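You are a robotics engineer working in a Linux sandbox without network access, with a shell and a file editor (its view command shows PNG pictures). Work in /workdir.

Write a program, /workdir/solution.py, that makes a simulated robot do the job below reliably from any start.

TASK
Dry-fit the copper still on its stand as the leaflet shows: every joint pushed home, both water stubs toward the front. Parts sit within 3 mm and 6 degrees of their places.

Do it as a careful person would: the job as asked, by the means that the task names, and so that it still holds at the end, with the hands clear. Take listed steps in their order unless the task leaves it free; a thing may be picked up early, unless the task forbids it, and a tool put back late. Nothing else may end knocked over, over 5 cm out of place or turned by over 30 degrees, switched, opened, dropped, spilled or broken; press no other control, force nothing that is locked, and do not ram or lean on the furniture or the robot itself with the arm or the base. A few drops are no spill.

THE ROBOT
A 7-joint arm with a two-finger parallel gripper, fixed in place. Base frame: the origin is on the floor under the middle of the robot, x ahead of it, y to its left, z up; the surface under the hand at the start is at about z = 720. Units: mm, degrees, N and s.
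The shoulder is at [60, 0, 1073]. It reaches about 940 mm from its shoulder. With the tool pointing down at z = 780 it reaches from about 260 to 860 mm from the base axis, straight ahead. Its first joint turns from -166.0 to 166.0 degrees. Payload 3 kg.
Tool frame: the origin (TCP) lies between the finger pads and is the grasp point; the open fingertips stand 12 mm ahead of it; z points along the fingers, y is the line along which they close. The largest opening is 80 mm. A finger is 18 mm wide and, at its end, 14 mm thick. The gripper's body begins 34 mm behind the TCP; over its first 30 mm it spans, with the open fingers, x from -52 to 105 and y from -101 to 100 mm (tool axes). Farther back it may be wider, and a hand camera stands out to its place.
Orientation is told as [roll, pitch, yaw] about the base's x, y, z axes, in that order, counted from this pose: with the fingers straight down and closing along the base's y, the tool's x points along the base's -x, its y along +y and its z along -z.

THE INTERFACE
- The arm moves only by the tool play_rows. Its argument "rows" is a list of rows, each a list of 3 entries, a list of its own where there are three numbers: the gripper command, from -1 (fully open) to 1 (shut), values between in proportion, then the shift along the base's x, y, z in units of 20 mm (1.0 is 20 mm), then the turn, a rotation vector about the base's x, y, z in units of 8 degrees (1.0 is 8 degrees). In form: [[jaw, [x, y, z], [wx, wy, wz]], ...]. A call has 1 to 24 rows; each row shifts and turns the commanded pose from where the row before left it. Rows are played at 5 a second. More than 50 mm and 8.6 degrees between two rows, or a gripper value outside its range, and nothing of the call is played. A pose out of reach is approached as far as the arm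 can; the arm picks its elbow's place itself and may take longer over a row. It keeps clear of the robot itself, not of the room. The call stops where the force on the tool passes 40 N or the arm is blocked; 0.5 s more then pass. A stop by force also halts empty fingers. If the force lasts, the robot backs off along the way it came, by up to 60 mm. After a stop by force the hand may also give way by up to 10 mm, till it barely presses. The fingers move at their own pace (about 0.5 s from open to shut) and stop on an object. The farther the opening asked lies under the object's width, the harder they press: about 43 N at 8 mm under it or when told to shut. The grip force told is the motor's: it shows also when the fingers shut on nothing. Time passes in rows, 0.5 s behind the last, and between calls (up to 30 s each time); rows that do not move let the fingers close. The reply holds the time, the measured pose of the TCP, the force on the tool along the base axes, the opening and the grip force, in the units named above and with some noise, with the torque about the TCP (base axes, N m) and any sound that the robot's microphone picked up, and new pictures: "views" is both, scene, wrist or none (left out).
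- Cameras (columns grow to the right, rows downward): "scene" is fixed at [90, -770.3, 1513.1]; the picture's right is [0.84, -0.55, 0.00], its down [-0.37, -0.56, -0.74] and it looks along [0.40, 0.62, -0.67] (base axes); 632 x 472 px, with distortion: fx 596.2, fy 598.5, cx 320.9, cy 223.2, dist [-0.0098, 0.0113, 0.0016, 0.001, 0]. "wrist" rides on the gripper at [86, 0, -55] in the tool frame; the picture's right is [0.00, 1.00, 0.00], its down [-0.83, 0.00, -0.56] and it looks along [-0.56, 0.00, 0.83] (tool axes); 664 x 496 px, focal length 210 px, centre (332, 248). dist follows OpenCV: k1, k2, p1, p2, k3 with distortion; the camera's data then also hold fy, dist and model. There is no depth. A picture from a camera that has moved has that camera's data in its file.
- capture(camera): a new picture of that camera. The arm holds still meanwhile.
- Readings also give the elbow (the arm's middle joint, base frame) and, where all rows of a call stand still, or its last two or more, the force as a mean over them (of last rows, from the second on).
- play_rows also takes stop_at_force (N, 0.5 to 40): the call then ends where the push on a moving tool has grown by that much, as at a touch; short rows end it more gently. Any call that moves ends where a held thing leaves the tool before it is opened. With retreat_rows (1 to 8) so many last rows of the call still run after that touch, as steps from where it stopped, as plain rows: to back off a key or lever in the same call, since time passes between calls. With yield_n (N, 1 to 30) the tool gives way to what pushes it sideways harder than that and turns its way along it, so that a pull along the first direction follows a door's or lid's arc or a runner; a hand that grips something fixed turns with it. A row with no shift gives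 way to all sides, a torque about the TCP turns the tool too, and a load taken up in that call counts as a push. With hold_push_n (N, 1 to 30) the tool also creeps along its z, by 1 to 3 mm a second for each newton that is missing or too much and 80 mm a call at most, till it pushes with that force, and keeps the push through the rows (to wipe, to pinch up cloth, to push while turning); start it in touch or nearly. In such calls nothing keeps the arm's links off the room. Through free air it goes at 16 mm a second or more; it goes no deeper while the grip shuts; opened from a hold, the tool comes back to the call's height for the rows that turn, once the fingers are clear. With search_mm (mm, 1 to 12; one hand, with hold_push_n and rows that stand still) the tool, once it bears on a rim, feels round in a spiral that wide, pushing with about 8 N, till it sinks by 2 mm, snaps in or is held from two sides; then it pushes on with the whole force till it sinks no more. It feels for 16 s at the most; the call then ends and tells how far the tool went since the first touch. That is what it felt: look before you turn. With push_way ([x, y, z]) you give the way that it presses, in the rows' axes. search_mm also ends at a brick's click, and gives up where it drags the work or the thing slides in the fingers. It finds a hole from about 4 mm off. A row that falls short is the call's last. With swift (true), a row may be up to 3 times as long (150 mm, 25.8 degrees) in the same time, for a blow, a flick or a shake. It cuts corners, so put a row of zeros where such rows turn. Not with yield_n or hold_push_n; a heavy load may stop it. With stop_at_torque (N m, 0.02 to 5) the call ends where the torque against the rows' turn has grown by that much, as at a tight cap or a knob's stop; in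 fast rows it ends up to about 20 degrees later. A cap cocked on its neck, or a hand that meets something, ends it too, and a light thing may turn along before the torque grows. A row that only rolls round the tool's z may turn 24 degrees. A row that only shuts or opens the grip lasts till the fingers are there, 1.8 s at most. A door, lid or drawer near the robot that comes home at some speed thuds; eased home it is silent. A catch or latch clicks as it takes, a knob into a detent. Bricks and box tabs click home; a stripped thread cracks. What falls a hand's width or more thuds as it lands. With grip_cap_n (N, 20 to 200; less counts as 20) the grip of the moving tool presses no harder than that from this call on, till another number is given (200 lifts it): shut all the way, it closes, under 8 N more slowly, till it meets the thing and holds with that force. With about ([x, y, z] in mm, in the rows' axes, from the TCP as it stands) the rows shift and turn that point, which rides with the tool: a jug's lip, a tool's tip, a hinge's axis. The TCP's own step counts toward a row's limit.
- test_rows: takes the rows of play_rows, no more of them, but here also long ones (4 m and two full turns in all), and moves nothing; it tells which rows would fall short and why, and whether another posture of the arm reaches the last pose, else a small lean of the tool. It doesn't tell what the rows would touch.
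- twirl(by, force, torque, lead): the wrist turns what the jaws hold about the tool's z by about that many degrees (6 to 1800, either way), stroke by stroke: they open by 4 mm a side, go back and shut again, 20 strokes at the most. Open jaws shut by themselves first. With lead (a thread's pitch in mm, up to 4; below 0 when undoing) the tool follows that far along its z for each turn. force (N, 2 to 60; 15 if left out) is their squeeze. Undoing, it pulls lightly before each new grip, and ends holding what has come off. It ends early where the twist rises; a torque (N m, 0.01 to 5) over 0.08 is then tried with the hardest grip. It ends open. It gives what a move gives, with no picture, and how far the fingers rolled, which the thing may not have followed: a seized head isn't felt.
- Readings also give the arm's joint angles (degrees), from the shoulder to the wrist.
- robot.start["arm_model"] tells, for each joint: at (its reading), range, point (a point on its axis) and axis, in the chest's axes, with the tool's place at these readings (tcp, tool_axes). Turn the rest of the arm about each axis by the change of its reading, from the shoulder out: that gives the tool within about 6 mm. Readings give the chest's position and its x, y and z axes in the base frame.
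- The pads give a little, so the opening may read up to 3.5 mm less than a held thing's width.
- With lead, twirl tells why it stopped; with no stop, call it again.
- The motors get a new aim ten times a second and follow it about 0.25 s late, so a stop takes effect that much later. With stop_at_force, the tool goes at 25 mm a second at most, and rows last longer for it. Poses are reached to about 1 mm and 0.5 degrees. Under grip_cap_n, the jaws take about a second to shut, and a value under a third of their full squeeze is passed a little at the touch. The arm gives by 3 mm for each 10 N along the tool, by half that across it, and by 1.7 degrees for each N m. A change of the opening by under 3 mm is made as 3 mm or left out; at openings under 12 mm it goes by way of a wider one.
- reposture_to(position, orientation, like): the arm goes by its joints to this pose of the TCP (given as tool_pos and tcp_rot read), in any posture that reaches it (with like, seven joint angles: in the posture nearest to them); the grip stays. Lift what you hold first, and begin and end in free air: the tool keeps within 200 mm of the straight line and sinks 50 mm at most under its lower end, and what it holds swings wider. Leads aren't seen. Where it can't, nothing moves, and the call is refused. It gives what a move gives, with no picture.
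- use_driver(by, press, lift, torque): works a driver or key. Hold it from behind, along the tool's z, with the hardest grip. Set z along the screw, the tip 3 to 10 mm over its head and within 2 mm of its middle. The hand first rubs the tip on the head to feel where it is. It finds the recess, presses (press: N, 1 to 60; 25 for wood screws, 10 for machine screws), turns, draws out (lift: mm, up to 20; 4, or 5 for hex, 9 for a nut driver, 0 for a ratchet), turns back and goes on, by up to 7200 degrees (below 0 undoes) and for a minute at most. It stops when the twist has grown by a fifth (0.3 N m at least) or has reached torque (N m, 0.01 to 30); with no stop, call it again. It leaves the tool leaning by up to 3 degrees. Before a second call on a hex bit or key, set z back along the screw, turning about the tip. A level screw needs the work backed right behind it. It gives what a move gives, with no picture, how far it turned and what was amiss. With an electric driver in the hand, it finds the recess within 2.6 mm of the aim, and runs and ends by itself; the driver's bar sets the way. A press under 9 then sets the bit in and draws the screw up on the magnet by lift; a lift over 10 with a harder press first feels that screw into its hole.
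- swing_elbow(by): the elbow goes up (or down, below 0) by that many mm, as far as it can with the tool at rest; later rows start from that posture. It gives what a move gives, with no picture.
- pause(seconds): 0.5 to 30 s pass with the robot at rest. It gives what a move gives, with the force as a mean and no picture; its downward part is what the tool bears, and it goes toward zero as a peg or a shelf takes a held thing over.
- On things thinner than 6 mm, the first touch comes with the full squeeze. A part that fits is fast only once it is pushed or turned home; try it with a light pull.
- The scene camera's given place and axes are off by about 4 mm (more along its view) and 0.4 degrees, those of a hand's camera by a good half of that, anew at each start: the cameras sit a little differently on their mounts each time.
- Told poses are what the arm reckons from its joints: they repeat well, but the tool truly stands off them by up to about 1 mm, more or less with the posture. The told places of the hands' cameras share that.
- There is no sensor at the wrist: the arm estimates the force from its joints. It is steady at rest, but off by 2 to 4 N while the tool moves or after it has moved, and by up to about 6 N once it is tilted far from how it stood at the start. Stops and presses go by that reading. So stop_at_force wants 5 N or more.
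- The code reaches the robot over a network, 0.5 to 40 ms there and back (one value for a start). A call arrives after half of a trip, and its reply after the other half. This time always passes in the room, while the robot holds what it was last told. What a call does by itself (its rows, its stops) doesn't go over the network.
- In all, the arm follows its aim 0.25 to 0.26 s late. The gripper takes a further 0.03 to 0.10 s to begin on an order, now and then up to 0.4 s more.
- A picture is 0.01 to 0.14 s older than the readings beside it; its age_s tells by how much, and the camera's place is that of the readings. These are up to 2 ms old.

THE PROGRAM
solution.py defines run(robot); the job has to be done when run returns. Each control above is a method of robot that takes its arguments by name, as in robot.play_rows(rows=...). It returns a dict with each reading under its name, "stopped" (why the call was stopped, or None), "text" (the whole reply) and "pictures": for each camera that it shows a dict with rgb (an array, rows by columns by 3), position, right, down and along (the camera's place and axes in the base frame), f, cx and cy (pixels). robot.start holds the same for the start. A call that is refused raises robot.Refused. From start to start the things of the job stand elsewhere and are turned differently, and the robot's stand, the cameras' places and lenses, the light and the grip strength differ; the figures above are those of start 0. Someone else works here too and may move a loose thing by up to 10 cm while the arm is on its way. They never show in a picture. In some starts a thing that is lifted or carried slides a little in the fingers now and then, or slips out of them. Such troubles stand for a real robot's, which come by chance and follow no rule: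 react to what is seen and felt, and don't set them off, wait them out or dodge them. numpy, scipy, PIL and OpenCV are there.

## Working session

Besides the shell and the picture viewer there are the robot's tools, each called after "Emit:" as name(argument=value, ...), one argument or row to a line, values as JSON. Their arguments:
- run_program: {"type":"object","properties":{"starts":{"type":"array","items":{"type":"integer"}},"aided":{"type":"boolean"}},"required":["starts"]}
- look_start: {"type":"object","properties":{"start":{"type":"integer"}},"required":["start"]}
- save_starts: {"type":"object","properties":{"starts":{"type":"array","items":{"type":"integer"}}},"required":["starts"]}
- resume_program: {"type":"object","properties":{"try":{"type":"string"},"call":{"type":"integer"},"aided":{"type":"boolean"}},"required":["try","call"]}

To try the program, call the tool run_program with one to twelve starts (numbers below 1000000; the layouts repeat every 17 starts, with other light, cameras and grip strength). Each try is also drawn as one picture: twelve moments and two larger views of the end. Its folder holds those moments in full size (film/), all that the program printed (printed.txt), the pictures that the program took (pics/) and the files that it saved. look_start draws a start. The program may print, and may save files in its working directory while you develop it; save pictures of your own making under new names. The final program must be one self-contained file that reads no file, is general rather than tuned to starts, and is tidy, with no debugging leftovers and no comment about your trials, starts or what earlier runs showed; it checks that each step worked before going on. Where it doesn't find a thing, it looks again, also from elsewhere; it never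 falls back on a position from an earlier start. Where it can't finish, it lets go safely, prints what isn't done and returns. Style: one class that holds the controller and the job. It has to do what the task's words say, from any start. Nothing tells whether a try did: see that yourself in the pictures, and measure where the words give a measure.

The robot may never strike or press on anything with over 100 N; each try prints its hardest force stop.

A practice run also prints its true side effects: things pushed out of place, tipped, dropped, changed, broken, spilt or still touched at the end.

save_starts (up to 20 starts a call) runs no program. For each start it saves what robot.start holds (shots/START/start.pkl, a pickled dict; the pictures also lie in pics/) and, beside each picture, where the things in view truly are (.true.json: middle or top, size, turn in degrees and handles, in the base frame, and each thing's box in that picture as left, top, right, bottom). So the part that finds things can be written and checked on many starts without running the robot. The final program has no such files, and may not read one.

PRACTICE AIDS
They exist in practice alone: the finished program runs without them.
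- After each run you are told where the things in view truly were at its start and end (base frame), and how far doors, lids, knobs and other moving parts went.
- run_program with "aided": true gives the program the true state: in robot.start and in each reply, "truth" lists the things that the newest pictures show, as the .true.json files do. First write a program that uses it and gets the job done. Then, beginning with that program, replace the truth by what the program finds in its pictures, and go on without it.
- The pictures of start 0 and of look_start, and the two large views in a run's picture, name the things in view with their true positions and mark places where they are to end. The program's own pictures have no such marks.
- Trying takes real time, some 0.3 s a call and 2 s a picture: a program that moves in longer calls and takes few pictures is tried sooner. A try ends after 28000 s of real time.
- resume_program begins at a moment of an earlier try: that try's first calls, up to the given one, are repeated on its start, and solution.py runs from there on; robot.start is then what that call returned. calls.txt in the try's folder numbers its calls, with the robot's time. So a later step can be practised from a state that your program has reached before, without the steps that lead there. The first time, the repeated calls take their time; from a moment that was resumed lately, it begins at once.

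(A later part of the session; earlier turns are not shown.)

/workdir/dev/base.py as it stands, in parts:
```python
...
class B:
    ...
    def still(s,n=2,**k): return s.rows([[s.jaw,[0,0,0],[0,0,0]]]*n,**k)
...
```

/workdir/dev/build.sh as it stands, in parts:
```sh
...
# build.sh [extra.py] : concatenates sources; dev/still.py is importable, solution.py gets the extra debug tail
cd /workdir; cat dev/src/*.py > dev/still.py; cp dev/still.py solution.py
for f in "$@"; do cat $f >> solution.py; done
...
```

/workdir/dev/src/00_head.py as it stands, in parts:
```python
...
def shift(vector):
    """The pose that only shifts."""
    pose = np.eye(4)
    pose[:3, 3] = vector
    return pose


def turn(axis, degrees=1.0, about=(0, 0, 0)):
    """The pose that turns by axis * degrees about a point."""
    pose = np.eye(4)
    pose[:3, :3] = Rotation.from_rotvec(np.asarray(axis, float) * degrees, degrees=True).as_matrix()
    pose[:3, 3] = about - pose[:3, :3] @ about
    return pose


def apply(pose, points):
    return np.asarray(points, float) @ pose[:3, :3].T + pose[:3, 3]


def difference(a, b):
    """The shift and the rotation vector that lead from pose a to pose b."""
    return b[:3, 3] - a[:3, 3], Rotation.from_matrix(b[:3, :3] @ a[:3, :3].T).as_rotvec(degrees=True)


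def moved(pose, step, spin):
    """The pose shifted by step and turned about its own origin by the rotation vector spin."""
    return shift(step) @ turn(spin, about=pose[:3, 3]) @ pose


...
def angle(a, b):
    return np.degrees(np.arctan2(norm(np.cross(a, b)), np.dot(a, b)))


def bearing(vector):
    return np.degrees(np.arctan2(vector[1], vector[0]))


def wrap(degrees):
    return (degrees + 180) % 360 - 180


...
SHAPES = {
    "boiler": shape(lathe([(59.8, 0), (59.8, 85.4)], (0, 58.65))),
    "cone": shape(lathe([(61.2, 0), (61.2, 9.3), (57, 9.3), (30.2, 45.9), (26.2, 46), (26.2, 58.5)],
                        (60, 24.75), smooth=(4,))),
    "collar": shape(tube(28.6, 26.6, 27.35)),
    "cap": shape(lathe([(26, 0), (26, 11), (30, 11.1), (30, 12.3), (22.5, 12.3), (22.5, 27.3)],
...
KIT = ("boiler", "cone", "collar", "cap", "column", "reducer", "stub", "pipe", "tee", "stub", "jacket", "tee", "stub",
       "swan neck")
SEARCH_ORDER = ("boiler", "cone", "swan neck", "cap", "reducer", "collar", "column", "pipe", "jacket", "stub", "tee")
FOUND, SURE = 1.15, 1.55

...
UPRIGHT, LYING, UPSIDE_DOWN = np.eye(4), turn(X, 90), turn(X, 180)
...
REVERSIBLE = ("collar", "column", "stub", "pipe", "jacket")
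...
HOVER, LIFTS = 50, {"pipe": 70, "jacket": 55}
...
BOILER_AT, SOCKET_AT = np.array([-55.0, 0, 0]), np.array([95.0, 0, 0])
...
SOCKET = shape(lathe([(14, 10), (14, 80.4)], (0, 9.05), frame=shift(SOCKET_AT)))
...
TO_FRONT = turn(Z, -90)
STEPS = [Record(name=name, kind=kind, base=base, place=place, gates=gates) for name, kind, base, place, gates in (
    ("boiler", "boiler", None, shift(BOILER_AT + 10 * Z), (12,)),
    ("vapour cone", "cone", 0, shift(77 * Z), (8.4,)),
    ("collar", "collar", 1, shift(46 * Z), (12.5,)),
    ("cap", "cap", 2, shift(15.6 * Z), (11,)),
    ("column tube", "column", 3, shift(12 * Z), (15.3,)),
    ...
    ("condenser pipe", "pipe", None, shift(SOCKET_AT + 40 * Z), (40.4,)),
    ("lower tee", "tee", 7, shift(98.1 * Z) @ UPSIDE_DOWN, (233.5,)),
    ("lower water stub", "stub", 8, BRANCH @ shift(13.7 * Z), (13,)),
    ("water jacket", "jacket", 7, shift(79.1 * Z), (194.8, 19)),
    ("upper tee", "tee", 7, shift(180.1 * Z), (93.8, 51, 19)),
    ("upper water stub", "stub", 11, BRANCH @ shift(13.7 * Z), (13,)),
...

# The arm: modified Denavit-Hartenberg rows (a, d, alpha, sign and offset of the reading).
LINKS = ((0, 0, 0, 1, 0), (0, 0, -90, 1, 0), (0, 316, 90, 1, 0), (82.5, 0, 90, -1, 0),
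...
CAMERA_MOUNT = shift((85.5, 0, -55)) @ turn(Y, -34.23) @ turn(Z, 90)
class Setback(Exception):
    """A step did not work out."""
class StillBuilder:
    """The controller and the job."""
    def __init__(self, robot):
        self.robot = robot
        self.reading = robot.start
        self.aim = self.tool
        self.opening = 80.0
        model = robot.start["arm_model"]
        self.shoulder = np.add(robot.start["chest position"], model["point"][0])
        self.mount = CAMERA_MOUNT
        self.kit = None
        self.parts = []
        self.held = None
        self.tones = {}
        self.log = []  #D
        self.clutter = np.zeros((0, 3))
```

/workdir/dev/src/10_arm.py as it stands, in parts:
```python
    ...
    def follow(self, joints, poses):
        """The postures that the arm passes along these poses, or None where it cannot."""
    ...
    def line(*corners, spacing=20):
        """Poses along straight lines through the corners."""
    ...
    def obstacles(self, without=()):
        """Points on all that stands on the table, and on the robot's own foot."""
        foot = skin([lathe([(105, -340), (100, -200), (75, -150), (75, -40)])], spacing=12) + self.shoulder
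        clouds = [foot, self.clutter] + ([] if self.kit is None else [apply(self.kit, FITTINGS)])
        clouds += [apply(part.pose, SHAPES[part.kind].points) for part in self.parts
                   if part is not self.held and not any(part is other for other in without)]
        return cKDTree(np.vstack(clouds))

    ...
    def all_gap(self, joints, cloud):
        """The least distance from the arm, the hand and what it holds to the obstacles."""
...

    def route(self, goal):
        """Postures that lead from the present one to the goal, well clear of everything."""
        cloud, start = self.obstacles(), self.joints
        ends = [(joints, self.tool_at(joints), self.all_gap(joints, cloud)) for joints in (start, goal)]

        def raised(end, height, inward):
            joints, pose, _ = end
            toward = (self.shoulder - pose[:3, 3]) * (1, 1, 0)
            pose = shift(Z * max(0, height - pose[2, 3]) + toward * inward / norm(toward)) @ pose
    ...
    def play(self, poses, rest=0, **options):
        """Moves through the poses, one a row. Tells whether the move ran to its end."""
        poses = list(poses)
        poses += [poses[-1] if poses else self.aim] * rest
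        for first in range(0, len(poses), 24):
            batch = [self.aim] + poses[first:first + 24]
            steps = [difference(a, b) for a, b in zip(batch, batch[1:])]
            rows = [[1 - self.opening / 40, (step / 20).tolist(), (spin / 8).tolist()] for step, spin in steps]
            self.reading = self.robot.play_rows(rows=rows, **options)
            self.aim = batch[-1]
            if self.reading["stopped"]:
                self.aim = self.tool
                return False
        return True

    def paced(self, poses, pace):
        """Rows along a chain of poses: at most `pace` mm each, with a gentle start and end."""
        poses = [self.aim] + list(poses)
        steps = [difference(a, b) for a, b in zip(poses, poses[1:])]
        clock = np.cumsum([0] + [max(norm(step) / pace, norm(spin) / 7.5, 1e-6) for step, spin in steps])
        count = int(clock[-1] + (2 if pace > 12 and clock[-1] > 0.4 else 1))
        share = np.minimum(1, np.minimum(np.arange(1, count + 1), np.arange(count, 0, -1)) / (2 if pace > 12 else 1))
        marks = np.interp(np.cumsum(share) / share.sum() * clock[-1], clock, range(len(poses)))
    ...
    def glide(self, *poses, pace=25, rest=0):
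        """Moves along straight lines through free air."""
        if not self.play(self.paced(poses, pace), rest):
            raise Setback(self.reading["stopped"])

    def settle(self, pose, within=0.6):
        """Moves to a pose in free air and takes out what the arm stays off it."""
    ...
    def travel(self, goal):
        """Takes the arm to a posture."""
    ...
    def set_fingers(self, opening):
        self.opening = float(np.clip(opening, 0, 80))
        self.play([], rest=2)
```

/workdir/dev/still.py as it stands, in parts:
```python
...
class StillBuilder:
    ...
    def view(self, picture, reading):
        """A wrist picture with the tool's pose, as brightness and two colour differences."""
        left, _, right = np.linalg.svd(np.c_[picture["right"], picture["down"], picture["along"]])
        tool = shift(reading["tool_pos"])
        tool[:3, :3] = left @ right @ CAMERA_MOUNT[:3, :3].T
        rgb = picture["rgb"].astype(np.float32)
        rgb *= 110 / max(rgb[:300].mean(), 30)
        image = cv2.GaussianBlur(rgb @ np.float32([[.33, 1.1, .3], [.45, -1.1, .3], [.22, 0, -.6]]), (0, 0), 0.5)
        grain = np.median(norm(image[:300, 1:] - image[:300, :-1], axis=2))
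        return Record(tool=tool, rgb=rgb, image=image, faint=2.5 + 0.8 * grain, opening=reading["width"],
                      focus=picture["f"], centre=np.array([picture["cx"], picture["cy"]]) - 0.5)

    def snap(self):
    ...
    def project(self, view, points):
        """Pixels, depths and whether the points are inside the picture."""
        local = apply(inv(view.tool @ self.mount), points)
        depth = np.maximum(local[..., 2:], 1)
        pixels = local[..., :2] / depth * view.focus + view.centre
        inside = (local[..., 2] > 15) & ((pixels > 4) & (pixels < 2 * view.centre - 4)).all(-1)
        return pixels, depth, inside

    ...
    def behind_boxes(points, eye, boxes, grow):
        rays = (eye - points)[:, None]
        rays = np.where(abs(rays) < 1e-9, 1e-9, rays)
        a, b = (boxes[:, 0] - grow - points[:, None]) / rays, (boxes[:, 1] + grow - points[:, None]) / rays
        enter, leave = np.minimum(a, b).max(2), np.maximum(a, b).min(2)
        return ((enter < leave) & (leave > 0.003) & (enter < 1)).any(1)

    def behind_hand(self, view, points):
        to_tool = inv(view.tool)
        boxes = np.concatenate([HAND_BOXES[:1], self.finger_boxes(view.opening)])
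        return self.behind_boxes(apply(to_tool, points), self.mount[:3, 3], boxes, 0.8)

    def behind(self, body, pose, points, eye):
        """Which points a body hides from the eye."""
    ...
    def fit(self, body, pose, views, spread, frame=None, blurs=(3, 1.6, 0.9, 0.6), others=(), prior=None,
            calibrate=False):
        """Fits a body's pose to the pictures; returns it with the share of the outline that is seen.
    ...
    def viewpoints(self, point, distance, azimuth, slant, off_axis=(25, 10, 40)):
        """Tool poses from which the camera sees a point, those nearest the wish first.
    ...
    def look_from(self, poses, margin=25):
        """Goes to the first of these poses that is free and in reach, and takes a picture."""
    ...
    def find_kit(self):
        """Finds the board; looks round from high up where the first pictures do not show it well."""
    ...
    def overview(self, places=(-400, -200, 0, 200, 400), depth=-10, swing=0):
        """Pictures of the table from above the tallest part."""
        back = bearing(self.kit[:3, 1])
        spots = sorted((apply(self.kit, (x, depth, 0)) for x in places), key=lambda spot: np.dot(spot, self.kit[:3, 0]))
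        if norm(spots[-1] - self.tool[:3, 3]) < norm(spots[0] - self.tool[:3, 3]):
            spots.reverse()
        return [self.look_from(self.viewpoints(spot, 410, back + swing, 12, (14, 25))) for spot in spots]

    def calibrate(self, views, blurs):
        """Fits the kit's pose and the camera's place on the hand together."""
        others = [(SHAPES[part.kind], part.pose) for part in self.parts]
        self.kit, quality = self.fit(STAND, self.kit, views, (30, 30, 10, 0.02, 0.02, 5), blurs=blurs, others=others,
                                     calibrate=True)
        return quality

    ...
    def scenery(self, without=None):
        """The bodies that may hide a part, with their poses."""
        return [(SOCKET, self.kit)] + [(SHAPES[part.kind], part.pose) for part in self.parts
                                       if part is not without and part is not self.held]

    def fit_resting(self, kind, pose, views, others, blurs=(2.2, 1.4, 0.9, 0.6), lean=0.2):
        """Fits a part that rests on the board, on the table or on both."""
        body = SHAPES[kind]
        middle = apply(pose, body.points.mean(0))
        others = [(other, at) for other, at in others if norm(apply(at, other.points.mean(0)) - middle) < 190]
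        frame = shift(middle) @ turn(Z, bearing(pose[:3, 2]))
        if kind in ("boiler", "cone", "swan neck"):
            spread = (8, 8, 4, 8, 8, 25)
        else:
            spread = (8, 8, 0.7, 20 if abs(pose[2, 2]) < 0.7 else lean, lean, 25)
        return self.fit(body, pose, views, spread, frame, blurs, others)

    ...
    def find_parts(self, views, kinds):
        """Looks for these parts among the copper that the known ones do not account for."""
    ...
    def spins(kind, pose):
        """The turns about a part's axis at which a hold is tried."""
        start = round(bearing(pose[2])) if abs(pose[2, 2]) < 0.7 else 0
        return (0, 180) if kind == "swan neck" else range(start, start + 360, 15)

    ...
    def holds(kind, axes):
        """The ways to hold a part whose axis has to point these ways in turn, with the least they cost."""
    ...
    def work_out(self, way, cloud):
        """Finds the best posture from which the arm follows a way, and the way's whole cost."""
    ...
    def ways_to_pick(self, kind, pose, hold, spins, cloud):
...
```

```bash
cd /workdir; python3 - <<'E'
import re
p='dev/src/00_head.py'; s=open(p).read()
s=s.replace('shift(98.1 * Z) @ UPSIDE_DOWN','shift(98.1 * Z) @ TO_FRONT @ UPSIDE_DOWN').replace('shift(180.1 * Z), (93.8','shift(180.1 * Z) @ TO_FRONT, (93.8')
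s=s.replace('''        self.held = None
''','''        self.fitted = []
        self.held = None
''')
s=s.replace('''# The arm: modified''','''HOPS = sorted(((i + j / 2, j * 0.866) for i, j in product(range(-4, 5), repeat=2) if abs(i + j) < 5), key=norm)

# The arm: modified''')
open(p,'w').write(s)
p='dev/src/10_arm.py'; s=open(p).read()
s=s.replace('''            if self.reading["stopped"]:
                self.aim = self.tool
                return False
        return True
''','''            if self.reading["stopped"]:
                self.aim = self.aim_after_stop(batch)
                return False
        return True

    def aim_after_stop(self, batch):
        """The commanded pose after a stop: on the rows' line after a touch, else where the tool is."""
        if "row's line" not in self.reading["stopped"]:
            return self.tool
        poses = self.line(*batch, spacing=0.1)
        return min(poses, key=lambda pose: norm(pose[:3, 3] - self.reading["tool_pos"]))
''')
s=s.replace('''    def route(self, goal):''','''    def is_free(self, poses, margin, cloud):
        """Whether the arm can follow straight lines through these poses, clear of everything."""
        passed = self.follow(self.joints, self.line(self.tool, *poses, spacing=15))
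        if passed is None:
            return False
        margin = min(margin, self.all_gap(passed[0], cloud) - 1)
        return all(self.all_gap(joints, cloud) >= margin for joints in passed[::-1])

    def route(self, goal):''')
open(p,'w').write(s)
p='dev/src/20_see.py'; s=open(p).read()
s=s.replace('''        return Record(tool=tool, rgb=rgb, image=image, faint=2.5 + 0.8 * grain, opening=reading["width"],
                      focus=picture["f"], centre=np.array([picture["cx"], picture["cy"]]) - 0.5)''','''        return Record(tool=tool, rgb=rgb, image=image, faint=2.5 + 0.8 * grain, opening=reading["width"],
                      focus=picture["f"], centre=np.array([picture["cx"], picture["cy"]]) - 0.5,
                      held=[(SHAPES[self.held.kind], self.held.in_hand)] if self.held else [])''')
s=s.replace('''        return self.behind_boxes(apply(to_tool, points), self.mount[:3, 3], boxes, 0.8)
''','''        points, eye = apply(to_tool, points), self.mount[:3, 3]
        return np.any([self.behind_boxes(points, eye, boxes, 0.8)] + [self.behind(*held, points, eye) for held in view.held], 0)
''')
s+='''
    def look_across(self, points):
        """Pictures of some points from both sides of the hand's place, to which it comes back."""
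        home, cloud, views = self.aim, self.obstacles(), []
        lens = vars(self.lens) | dict(opening=self.reading["width"], held=self.carried())

        def handicap(pose):
            view = Record(**lens | dict(tool=pose))
            offset = (inv(home) @ pose)[:3, 3]
            seen = self.project(view, points)[2] & ~self.behind_hand(view, points)
            return abs(abs(offset[1]) - 40) / 50 + norm(offset[::2]) / 120 - 2 * seen.mean()

        for side in (1, -1):
            options = [shift(up * Z) @ home @ shift((0, side * across, -back))
                       for across, back, up in product((0, 20, 40, 60), (0, 30, 60, 90), (0, 35))]
            pose = next((pose for pose in sorted(options, key=handicap) if self.is_free([home, pose], 12, cloud)), home)
            self.glide(home, pose, rest=2)
            views.append(self.snap())
        self.glide(home)
        return views
'''
s=s.replace('''held=[(SHAPES[self.held.kind], self.held.in_hand)] if self.held else [])''','''held=self.carried())

    def carried(self):
        """What the hand holds, as a list of bodies with their poses in the tool's frame."""
        return [(SHAPES[self.held.kind], self.held.in_hand)] if self.held else []''')
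open(p,'w').write(s)
p='dev/src/00_head.py'; s=open(p).read()
s=s.replace('''        self.tones = {}
''','''        self.tones = {}
        self.lens = self.view(robot.start["pictures"]["wrist"], robot.start)
''')
open(p,'w').write(s)
E
cat > dev/src/50_handle.py <<'E'

    # ---------------------------------------------------------------- measuring closely

    @staticmethod
    def middle(part):
        return apply(part.pose, SHAPES[part.kind].points.mean(0))

    def measure(self, part, views):
        """Fits a known part to close pictures; tells how much of its outline is where it should be."""
        body, others = SHAPES[part.kind], self.scenery(part)
        blurs = (5, 3, 1.6, 0.9, 0.6)
        if not part.placed:
            pose, quality = self.fit_resting(part.kind, part.pose, views, others, blurs, rise=2)
        else:
            lean = 2 if part.kind in ("pipe", "stub", "tee", "jacket", "swan neck") else 0.4
            pose, quality = self.fit(body, part.pose, views, (2, 2, 2, lean, lean, 8), shift(self.middle(part)), blurs, others)
        self.say("measure", part.kind, quality, *difference(part.pose, pose), part=(part.kind, pose))  #D
        if quality > SEEN:
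            part.pose = pose
        return quality

    def measure_held(self, views):
        """Fits the held part's place in the hand, allowing that it has slid."""
        part = self.held
        riding = [Record(**vars(view) | dict(tool=np.eye(4), held=[])) for view in views]
        firm, slid = (self.fit(SHAPES[part.kind], part.in_hand, riding, spread, np.eye(4), blurs) for spread, blurs in (
            ((0.5, 0.2, 0.5, 0.4, 0.7, 0.4), (2, 1.2, 0.8, 0.6)), ((6, 0.3, 6, 1, 10, 1), (9, 6, 4, 2.5, 1.6, 0.9, 0.6))))
        pose, quality = slid if slid[1] > firm[1] + 0.05 else firm
        self.say("held", part.kind, firm[1], *difference(part.in_hand, firm[0]), "slid", slid[1], *difference(part.in_hand, slid[0]), part=(part.kind, self.tool @ pose))  #D
        part.in_hand = pose
        return quality

    # ---------------------------------------------------------------- picking and placing

    def probe(self, pose, force, pace=0.8):
        """Feels its way toward a pose; tells whether it got there without meeting that much force."""
        return self.play(self.paced([pose], pace), rest=1, stop_at_force=force)

    def grip(self, part, plan):
        """Measures a part from close by and shuts the fingers on it."""
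        part.pose = plan.pose
        self.set_fingers(plan.hold.opening)
        self.travel(plan.pick.joints)
        grip = inv(part.pose) @ plan.pick.corners[1]
        if self.measure(part, self.look_across(apply(part.pose, SHAPES[part.kind].points[::7]))) < SEEN:
            raise Setback(f"the {part.kind} is not where it was")
        tool = part.pose @ grip
        self.settle(tool @ shift(-30 * Z))
        if not self.probe(tool, 8, pace=4):
            raise Setback(f"the fingers met something on the way to the {part.kind}")
        self.settle(tool)
        self.set_fingers(0)
        self.play([], rest=2)
        self.say("gripped", self.reading["width"], plan.hold.width, *difference(tool, self.tool))  #D
        if abs(self.reading["width"] - plan.hold.width) > 3.5 or self.reading["width"] < 1:
            raise Setback(f"the fingers did not shut well on the {part.kind}")
        step, spin = difference(np.eye(4), inv(self.tool) @ tool)
        part.in_hand = moved(np.eye(4), step * (1, 0, 1), spin * Y) @ inv(grip)
        self.held = part

    def pick(self, part, plan):
        self.grip(part, plan)
        self.glide(shift(LIFTS.get(part.kind, 35) * Z) @ self.aim, pace=6)

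    def height(self, tool, out):
        """How far the tool is from a pose, against the way in."""
        return np.dot(self.tool[:3, 3] - tool[:3, 3], out)

    def enter(self, tool, out, gate):
        """Feels for the way past a rim `gate` mm before the seat; returns the tool's seat in line with it."""
        across = np.linalg.svd([out])[2][1:]
        for hop in HOPS:
            trial = shift(0.9 * (hop @ across)) @ tool
            self.glide(shift(out * (gate + 2.5)) @ trial, pace=3)
            self.probe(shift(out * (gate - 5)) @ trial, 8)
            self.say("enter", gate, hop, self.height(tool, out), (self.tool[:3, 3] - tool[:3, 3]) @ across.T)  #D
            if self.height(tool, out) < gate - 2.5:
                return trial
        raise Setback(f"the {self.held.kind} did not find its joint")

    def push_home(self, tool, out):
        for force in (12, 20):
            self.probe(shift(-9 * out) @ tool, force, pace=0.6)
            self.say("push", force, self.height(tool, out))  #D
        if abs(self.height(tool, out)) > 6:
            raise Setback(f"the {self.held.kind} did not go home")

    def let_go(self, opening):
        part = self.held
        part.pose = self.tool @ part.in_hand
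        self.held = None
        self.set_fingers(opening)
        self.play([], rest=1)
        self.glide(self.aim @ shift(-HOVER * Z), pace=8)

    def place(self, index, plan):
        part, step = self.held, STEPS[index]
        self.travel(plan.place.joints)
        seat = self.seat(index)
        views = self.look_across(self.mouth(seat))
        for base in self.bases(index):
            self.measure(base, views)
        self.measure_held(views)
        seat = self.seat(index)
        tool = seat.pose @ turn(Z, plan.spin) @ inv(part.in_hand)
        self.settle(shift(seat.out * (seat.gates[0] + 6)) @ tool)
        for gate in seat.gates:
            if self.height(tool, seat.out) > gate + 8:
                self.probe(shift(seat.out * (gate + 4)) @ tool, 10, pace=4)
                self.say("slid", self.height(tool, seat.out))  #D
            tool = self.enter(tool, seat.out, gate)
        if self.height(tool, seat.out) > 8:
            self.probe(shift(seat.out * 4) @ tool, 10, pace=4)
            self.say("slid", self.height(tool, seat.out))  #D
        self.push_home(tool, seat.out)
        self.let_go(plan.hold.opening)
        part.placed = True
        if part.kind not in ("tee", "swan neck"):
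            part.pose = part.pose @ turn(Z, -plan.spin)
        self.measure(part, self.look_across(apply(part.pose, SHAPES[part.kind].points[::7])))
        self.say("placed", step.name, *difference(seat.pose, part.pose))  #D

    def twist(self, part, degrees):
        """Turns a standing part about its own axis."""
        plan = self.plan_twist(part, degrees)
        before = part.pose
        self.grip(part, plan)
        turned = before @ turn(Z, degrees)
        rest = bearing((inv(part.pose) @ turned)[:3, 0])
        start = self.aim
        poses = [part.pose @ turn(Z, share * rest) @ inv(part.pose) @ start for share in np.linspace(0, 1, 12)]
        self.glide(*[shift(1.5 * Z) @ pose for pose in poses], pace=8)
        self.probe(shift(-0.5 * Z) @ poses[-1], 6)
        self.let_go(plan.hold.opening)
        self.measure(part, self.look_across(apply(part.pose, SHAPES[part.kind].points[::7])))
E
cat > dev/src/60_job.py <<'E'

    # ---------------------------------------------------------------- the job

    def survey(self):
        """Finds the kit and all its parts, and the camera's true place on the hand."""
        self.glide(shift(max(1, 1090 - self.tool[2, 3]) * Z) @ self.tool, pace=40)
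        self.find_kit()
        views = self.overview((-450, -225, 0, 225, 450), -90) + self.overview((-400, -135, 135, 400), 140)
        self.calibrate(views, (8, 5, 3, 1.6, 0.9, 0.6))
        self.find_parts(views, KIT)
        self.calibrate_closely()
        for part in self.parts:
            part.pose = self.fit_resting(part.kind, part.pose, views, self.scenery(part), rise=2)[0]
            self.say("found", part.kind, part.score, part=(part.kind, part.pose))  #D

    def calibrate_closely(self):
        """Fits the camera's place on the hand and the socket's place from four sides."""
        top, back = apply(self.kit, SOCKET_AT + 75 * Z), bearing(self.kit[:3, 1])
        views = [self.look_from(self.viewpoints(top, 130, back + way, slant, (off, 30)))
                 for way, slant, off in ((80, 35, 35), (0, 60, 25), (0, 10, 45), (-80, 35, 35))]
        frame = self.kit @ shift(SOCKET_AT)
        kit, quality = self.fit(SOCKET, self.kit, views, (5, 5, 5, 0.02, 0.02, 0.02), frame, (8, 5, 3, 1.6, 0.9, 0.6),
                                self.scenery()[1:], calibrate=True)
        self.say("calibrated", quality, *difference(self.kit, kit), *difference(CAMERA_MOUNT, self.mount), apply(kit, SOCKET_AT))  #D
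        self.kit = kit

    def bases(self, index):
        """The fitted parts that a step's part goes onto."""
        step = STEPS[index]
        return [self.fitted[i] for i in (step.base, 7)[:1 + (step.kind == "swan neck")] if i is not None]

    def seat(self, index):
        """Where a step's part belongs, by the parts that carry it as they really stand."""
        step, bases = STEPS[index], self.bases(index)
        pose = (bases[0].pose if bases else self.kit) @ step.place
        if step.kind == "swan neck":
            riser, pipe = (apply(base.pose, SHAPES[base.kind].points[:, 2].max() * Z) for base in bases)
            pose = shift((riser + pipe) / 2 - step.gates[0] * Z) @ turn(Z, bearing(pipe - riser))
        out = pose[:3, 2] * (1 if pose[2, 2] > -0.5 else -1)
        return Record(kind=step.kind, pose=pose, out=out, gates=step.gates, keyed=step.kind == "tee")

    @staticmethod
    def mouth(seat):
        """Points round the rims that a part meets first on the way to its seat."""
        points = apply(seat.pose, SHAPES[seat.kind].points)
        along = points @ seat.out
        return points[along < along.min() + 0.5] + seat.gates[0] * seat.out

    def choose(self, seat):
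        """The loose part that rests most nearly as it has to sit."""
        def misfit(part):
            rise = abs(part.pose[2, 2]) if part.kind in REVERSIBLE else part.pose[2, 2]
            return abs(rise - seat.pose[2, 2]) + norm(part.pose[:3, 3] - seat.pose[:3, 3]) / 5000

        loose = [part for part in self.parts if part.kind == seat.kind and not part.placed]
        if not loose:
            raise Setback(f"no {seat.kind} was found")
        return min(loose, key=misfit)

    def do_step(self, index):
        seat = self.seat(index)
        part = self.choose(seat)
        plan = self.plan(part, seat)
        if plan and seat.keyed and plan.spin and abs(part.pose[2, 2]) > 0.9:
            self.twist(part, -wrap(plan.spin))
            plan = self.plan(part, seat)
        if not plan:
            raise Setback(f"no way to bring the {part.kind} to its seat")
        self.say("plan", STEPS[index].name, plan.cost, plan.hold.pose[:3, 3], plan.hold.pose[:3, 2], plan.spin)  #D
        self.pick(part, plan)
        self.place(index, plan)
        self.fitted.append(part)

    def build(self):
        if not self.parts:
            self.survey()
            self.checkpoint()  #D
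        while len(self.fitted) < len(STEPS):
            self.do_step(len(self.fitted))
            self.checkpoint()  #D

    def say(self, *words, **more):  #D
        pass  #D

    def checkpoint(self):  #D
        pass  #D


def run(robot):
    StillBuilder(robot).build()
E
python3 - <<'E'
p='/workdir/dev/src/35_parts.py'; s=open(p).read()
s=s.replace('blurs=(2.2, 1.4, 0.9, 0.6), lean=0.2)','blurs=(2.2, 1.4, 0.9, 0.6), lean=0.2, rise=0.7)').replace('spread = (8, 8, 0.7, 20','spread = (8, 8, rise, 20')
open(p,'w').write(s)
p='/workdir/dev/src/00_head.py'; s=open(p).read()
s=s.replace('FOUND, SURE = 1.15, 1.55','FOUND, SURE, SEEN = 1.15, 1.55, 0.3')
open(p,'w').write(s)
p='/workdir/dev/src/40_plan.py'; s=open(p).read()
s+='''
    def plan_twist(self, part, degrees):
        """The cheapest way to grip a standing part and turn it about its axis."""
        cloud, best, limit = self.obstacles(without=[part]), None, 12.0
        turned = part.pose @ turn(Z, degrees) @ inv(part.pose)
        for hold in sorted(self.holds(part.kind, [part.pose[:3, 2]]), key=lambda hold: hold.least):
            if hold.least + 0.4 > limit:
                break
            for way in self.ways_to_pick(part.kind, part.pose, hold, self.spins(part.kind, part.pose), cloud).values():
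                hover, tool, _ = way.corners
                way.corners = [hover, tool, turned @ tool, turned @ hover]
                if way.cost + hold.cost + 0.4 < limit:
                    self.work_out(way, cloud)
                    if way.cost + hold.cost < limit:
                        limit = way.cost + hold.cost
                        best = Record(cost=limit, hold=hold, pose=part.pose, pick=way)
        if not best:
            raise Setback(f"no way to turn the {part.kind}")
        return best
'''
open(p,'w').write(s)
E
cat > dev/tail.py <<'E'


RESUME = None
UPTO = None
#STATE


def run(robot):
    import pickle, time, base64, traceback
    np.set_printoptions(precision=2, suppress=True, linewidth=220)
    names = {'riveted copper boiler':'boiler','vapour cone':'cone','still collar':'collar','still cap':'cap','column tube':'column','column reducer':'reducer','copper stub':'stub','long condenser pipe':'pipe','water jacket':'jacket','jacket tee':'tee','swan neck':'swan neck'}
    logf = open("log.txt", "w")
    t0 = time.time()

    class Spy:
        calls = 0
        truth = robot.start.get("truth") or []
        start, Refused = robot.start, robot.Refused
        def __getattr__(self, name):
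            def call(**kw):
                r = getattr(robot, name)(**kw)
                Spy.calls += 1
                if r.get("truth") and r.get("pictures"): Spy.truth = r["truth"]
                if r.get("stopped") and "as much as was asked" not in r["stopped"]: print("   STOP", Spy.calls, r["stopped"], file=logf)
                extra = [l for l in r["text"].split("\n") if "sound" in l or "heard" in l or "click" in l or "thud" in l]
                if extra: print("   SOUND", Spy.calls, extra, file=logf)
                return r
            return call

    class Dev(StillBuilder):
        shots = []
        def say(self, *words, part=None):
            text = " ".join(f"{w:.2f}" if isinstance(w, float) else str(np.round(w, 2)) if isinstance(w, (np.ndarray, tuple)) else str(w) for w in words)
            if part and Spy.truth:
                pts = apply(part[1], SHAPES[part[0]].points); local = SHAPES[part[0]].points
                c = apply(part[1], (local.min(0) + local.max(0)) / 2)
                same = [t for t in Spy.truth if names.get(t["name"]) == part[0]]
                if same:
                    t = min(same, key=lambda t: norm(c - t["centre"]))
                    text += f" | est-true {c - t['centre']} yaw {t['yaw']}/{bearing(part[1][:3,0]):.0f} tilt {t.get('tilt')}/{angle(part[1][:3,2], Z):.1f}"
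            print(f"[{Spy.calls} {self.reading['t']:.0f}s {time.time()-t0:.0f}r v{len(self.shots)}]", text, "F", np.round(self.reading["contact_force"], 0), file=logf, flush=True)
        def snap(self):
            r = self.robot.capture(camera="wrist")
            view = self.view(r["pictures"]["wrist"], self.reading)
            pic = dict(r["pictures"]["wrist"]); pic["rgb"] = cv2.imencode(".png", pic["rgb"])[1]
            self.shots.append(dict(pic=pic, reading={k: v for k, v in self.reading.items() if k != "pictures"}, truth=r.get("truth"), state=self.state(), call=Spy.calls))
            return view
        def state(self):
            return pickle.dumps({k: getattr(self, k) for k in ("kit", "mount", "parts", "fitted", "held", "tones", "aim", "opening")} | {"clutter": np.float16(self.clutter)})
        def checkpoint(self):
            pickle.dump((Spy.calls, self.state()), open(f"state{len(self.fitted)}.pkl", "wb"))
            self.say("=== checkpoint", len(self.fitted))
            if UPTO is not None and len(self.fitted) >= UPTO: raise KeyboardInterrupt

    if RESUME and "wrist" not in (robot.start.get("pictures") or {}):
        Spy.start = dict(robot.start, pictures=robot.capture(camera="wrist")["pictures"]); Spy.calls += 1
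    if RESUME:
        Spy.start = dict(RESUME["start"], **{k: v for k, v in Spy.start.items()})
    b = Dev(Spy())
    if RESUME:
        Spy.calls += RESUME["calls"]
        vars(b).update(pickle.loads(base64.b64decode(RESUME["state"]))); b.clutter = np.float64(b.clutter)
    try:
        if "experiment" in globals(): experiment(b)
        else: b.build()
    except KeyboardInterrupt:
        pass
    except Exception:
        traceback.print_exc(file=logf); print(traceback.format_exc()[-300:])
    finally:
        pickle.dump(dict(shots=Dev.shots, start={k: Spy.start[k] for k in ("arm_model", "chest position")}), open("shots.pkl", "wb"))
        print("fitted", len(b.fitted), "t", b.reading["t"], "real", round(time.time() - t0), "pics", len(Dev.shots))
        logf.close()
E
cat > dev/mk.py <<'E'
# mk.py [upto=N] [from=RUNDIR:STEP] [exp=file] : builds solution.py with the dev tail
import sys,pickle,base64,subprocess,glob
a=dict(x.split('=') for x in sys.argv[1:])
subprocess.run('cd /workdir; cat dev/src/*.py > dev/still.py',shell=True)
t=open('/workdir/dev/tail.py').read()
if 'upto' in a: t=t.replace('UPTO = None','UPTO = '+a['upto'])
if 'from' in a:
    d,k=a['from'].split(':'); d=glob.glob(f'/workdir/runs/{d}*')[0]
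    calls,state=pickle.load(open(f'{d}/state{k}.pkl','rb'))
    st=pickle.load(open(f'{d}/shots.pkl','rb'))['start']
    t=t.replace('#STATE','RESUME = '+repr(dict(calls=calls,state=base64.b64encode(state),start=st)))
    print('resume',d.split('/')[-1],'call',calls)
open('/workdir/solution.py','w').write(open('/workdir/dev/still.py').read()+t+(open(a['exp']).read() if 'exp' in a else ''))
subprocess.run('python3 -m py_compile /workdir/solution.py',shell=True)
E
python3 dev/mk.py; cat shots/0/pics/000_wrist.true.json | head -c 900
```

```text
{"time_s": 0.0, "things": [{"name": "riveted copper boiler", "centre": [579.0, 306.0, 774.0], "size": [120.0, 120.0, 85.0], "yaw": 149.0, "tilt": 0, "foot_top_z": [732.0, 817.0], "box": [505, 245, 626, 326]}, {"name": "vapour cone", "centre": [339.0, 268.0, 761.0], "size": [125.0, 125.0, 58.0], "yaw": 165.0, "tilt": 0, "foot_top_z": [732.0, 790.0], "box": [555, 74, 664, 181]}, {"name": "still collar", "centre": [565.0, 120.0, 745.0], "size": [58.0, 58.0, 26.0], "yaw": -90.0, "tilt": 0, "foot_top_z": [732.0, 758.0], "box": [432, 253, 470, 284]}, {"name": "still cap", "centre": [470.0, 120.0, 745.0], "size": [60.0, 60.0, 27.0], "yaw": -90.0, "tilt": 0, "foot_top_z": [732.0, 759.0], "box": [448, 206, 488, 240]}, {"name": "column tube", "centre": [344.0, -240.0, 772.0], "size": [41.0, 41.0, 80.0], "yaw": -65.0, "tilt": 0, "foot_top_z": [732.0, 812.0], "box": [184, 121, 249, 168]}, {"name": "
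```

Emit:
run_program(
  starts=[0],
  aided=true,
)

```text
start 0: the program ran to its end; ended at 693 s after 442 calls; force stops 0; side effects: still board is still touched; picture: runs/011_start0/film.png
truly, at the start (base frame, mm): riveted copper boiler middle [579.0, 306.0, 774.0], turned 149.0 degrees; vapour cone middle [339.0, 268.0, 761.0], turned 165.0 degrees; still collar middle [565.0, 120.0, 745.0], turned -90.0 degrees; still cap middle [470.0, 120.0, 745.0], turned -90.0 degrees; column tube middle [344.0, -240.0, 772.0], turned -65.0 degrees; column reducer middle [380.0, 120.0, 766.0], turned -90.0 degrees; copper stub middle [491.0, -435.0, 755.0], turned -170.0 degrees; long condenser pipe middle [575.0, -390.0, 869.0], turned -90.0 degrees; jacket tee middle [490.0, -312.0, 761.0], turned -90.0 degrees; water jacket middle [575.0, -465.0, 792.0], turned -90.0 degrees; jacket tee middle [589.0, -544.0, 749.0], turned -28.0 degrees; copper stub middle [400.0, -335.0, 748.0], turned -90.0 degrees; copper stub middle [400.0, -405.0, 748.0], turned -90.0 degrees; swan neck middle [359.0, -20.0, 749.0], turned 75.0 degrees; still stand middle [500.0, -95.0, 772.0], turned -90.0 degrees; still kit board middle [465.0, -95.0, 751.0], turned -90.0 degrees
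truly, at the end (base frame, mm): riveted copper boiler middle [500.0, -40.0, 784.0], turned -136.0 degrees; vapour cone middle [500.0, -40.0, 848.0], turned -120.0 degrees; still collar middle [500.0, -39.0, 878.0], turned -141.0 degrees; still cap middle [500.0, -39.0, 893.0], turned -92.0 degrees; column tube middle [501.0, -38.0, 932.0], turned -97.0 degrees; column reducer middle [501.0, -38.0, 978.0], turned 164.0 degrees; copper stub middle [501.0, -38.0, 1023.0], turned 130.0 degrees; long condenser pipe middle [500.0, -190.0, 909.0], turned -37.0 degrees; water jacket middle [575.0, -465.0, 792.0], turned -90.0 degrees; jacket tee middle [589.0, -544.0, 749.0], turned -28.0 degrees; copper stub middle [400.0, -335.0, 748.0], turned -90.0 degrees; copper stub middle [400.0, -405.0, 748.0], turned -90.0 degrees; swan neck middle [359.0, -20.0, 749.0], turned 75.0 degrees; still kit board middle [465.0, -95.0, 751.0], turned -90.0 degrees; still stand middle [500.0, -95.0, 772.0], turned -90.0 degrees; yellow polishing cloth middle [770.0, -184.0, 738.0], its own corners [[742.0, -173.0, 721.0], [727.0, -279.0, 732.0], [777.0, -256.0, 721.0], [861.0, -65.0, 721.0]], 31% lying open
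 plan)
    ~~~~~~~~~^^^^^^^^^^^^
  File "solution.py", line 1203, in pick
    self.grip(part, plan)
    ~~~~~~~~~^^^^^^^^^^^^
  File "solution.py", line 1197, in grip
    raise Setback(f"the fingers did not shut well on the {part.kind}")
<run_path>.Setback: the fingers did not shut well on the stub

fitted 9 t 693.1 real 1218 pics 73
```

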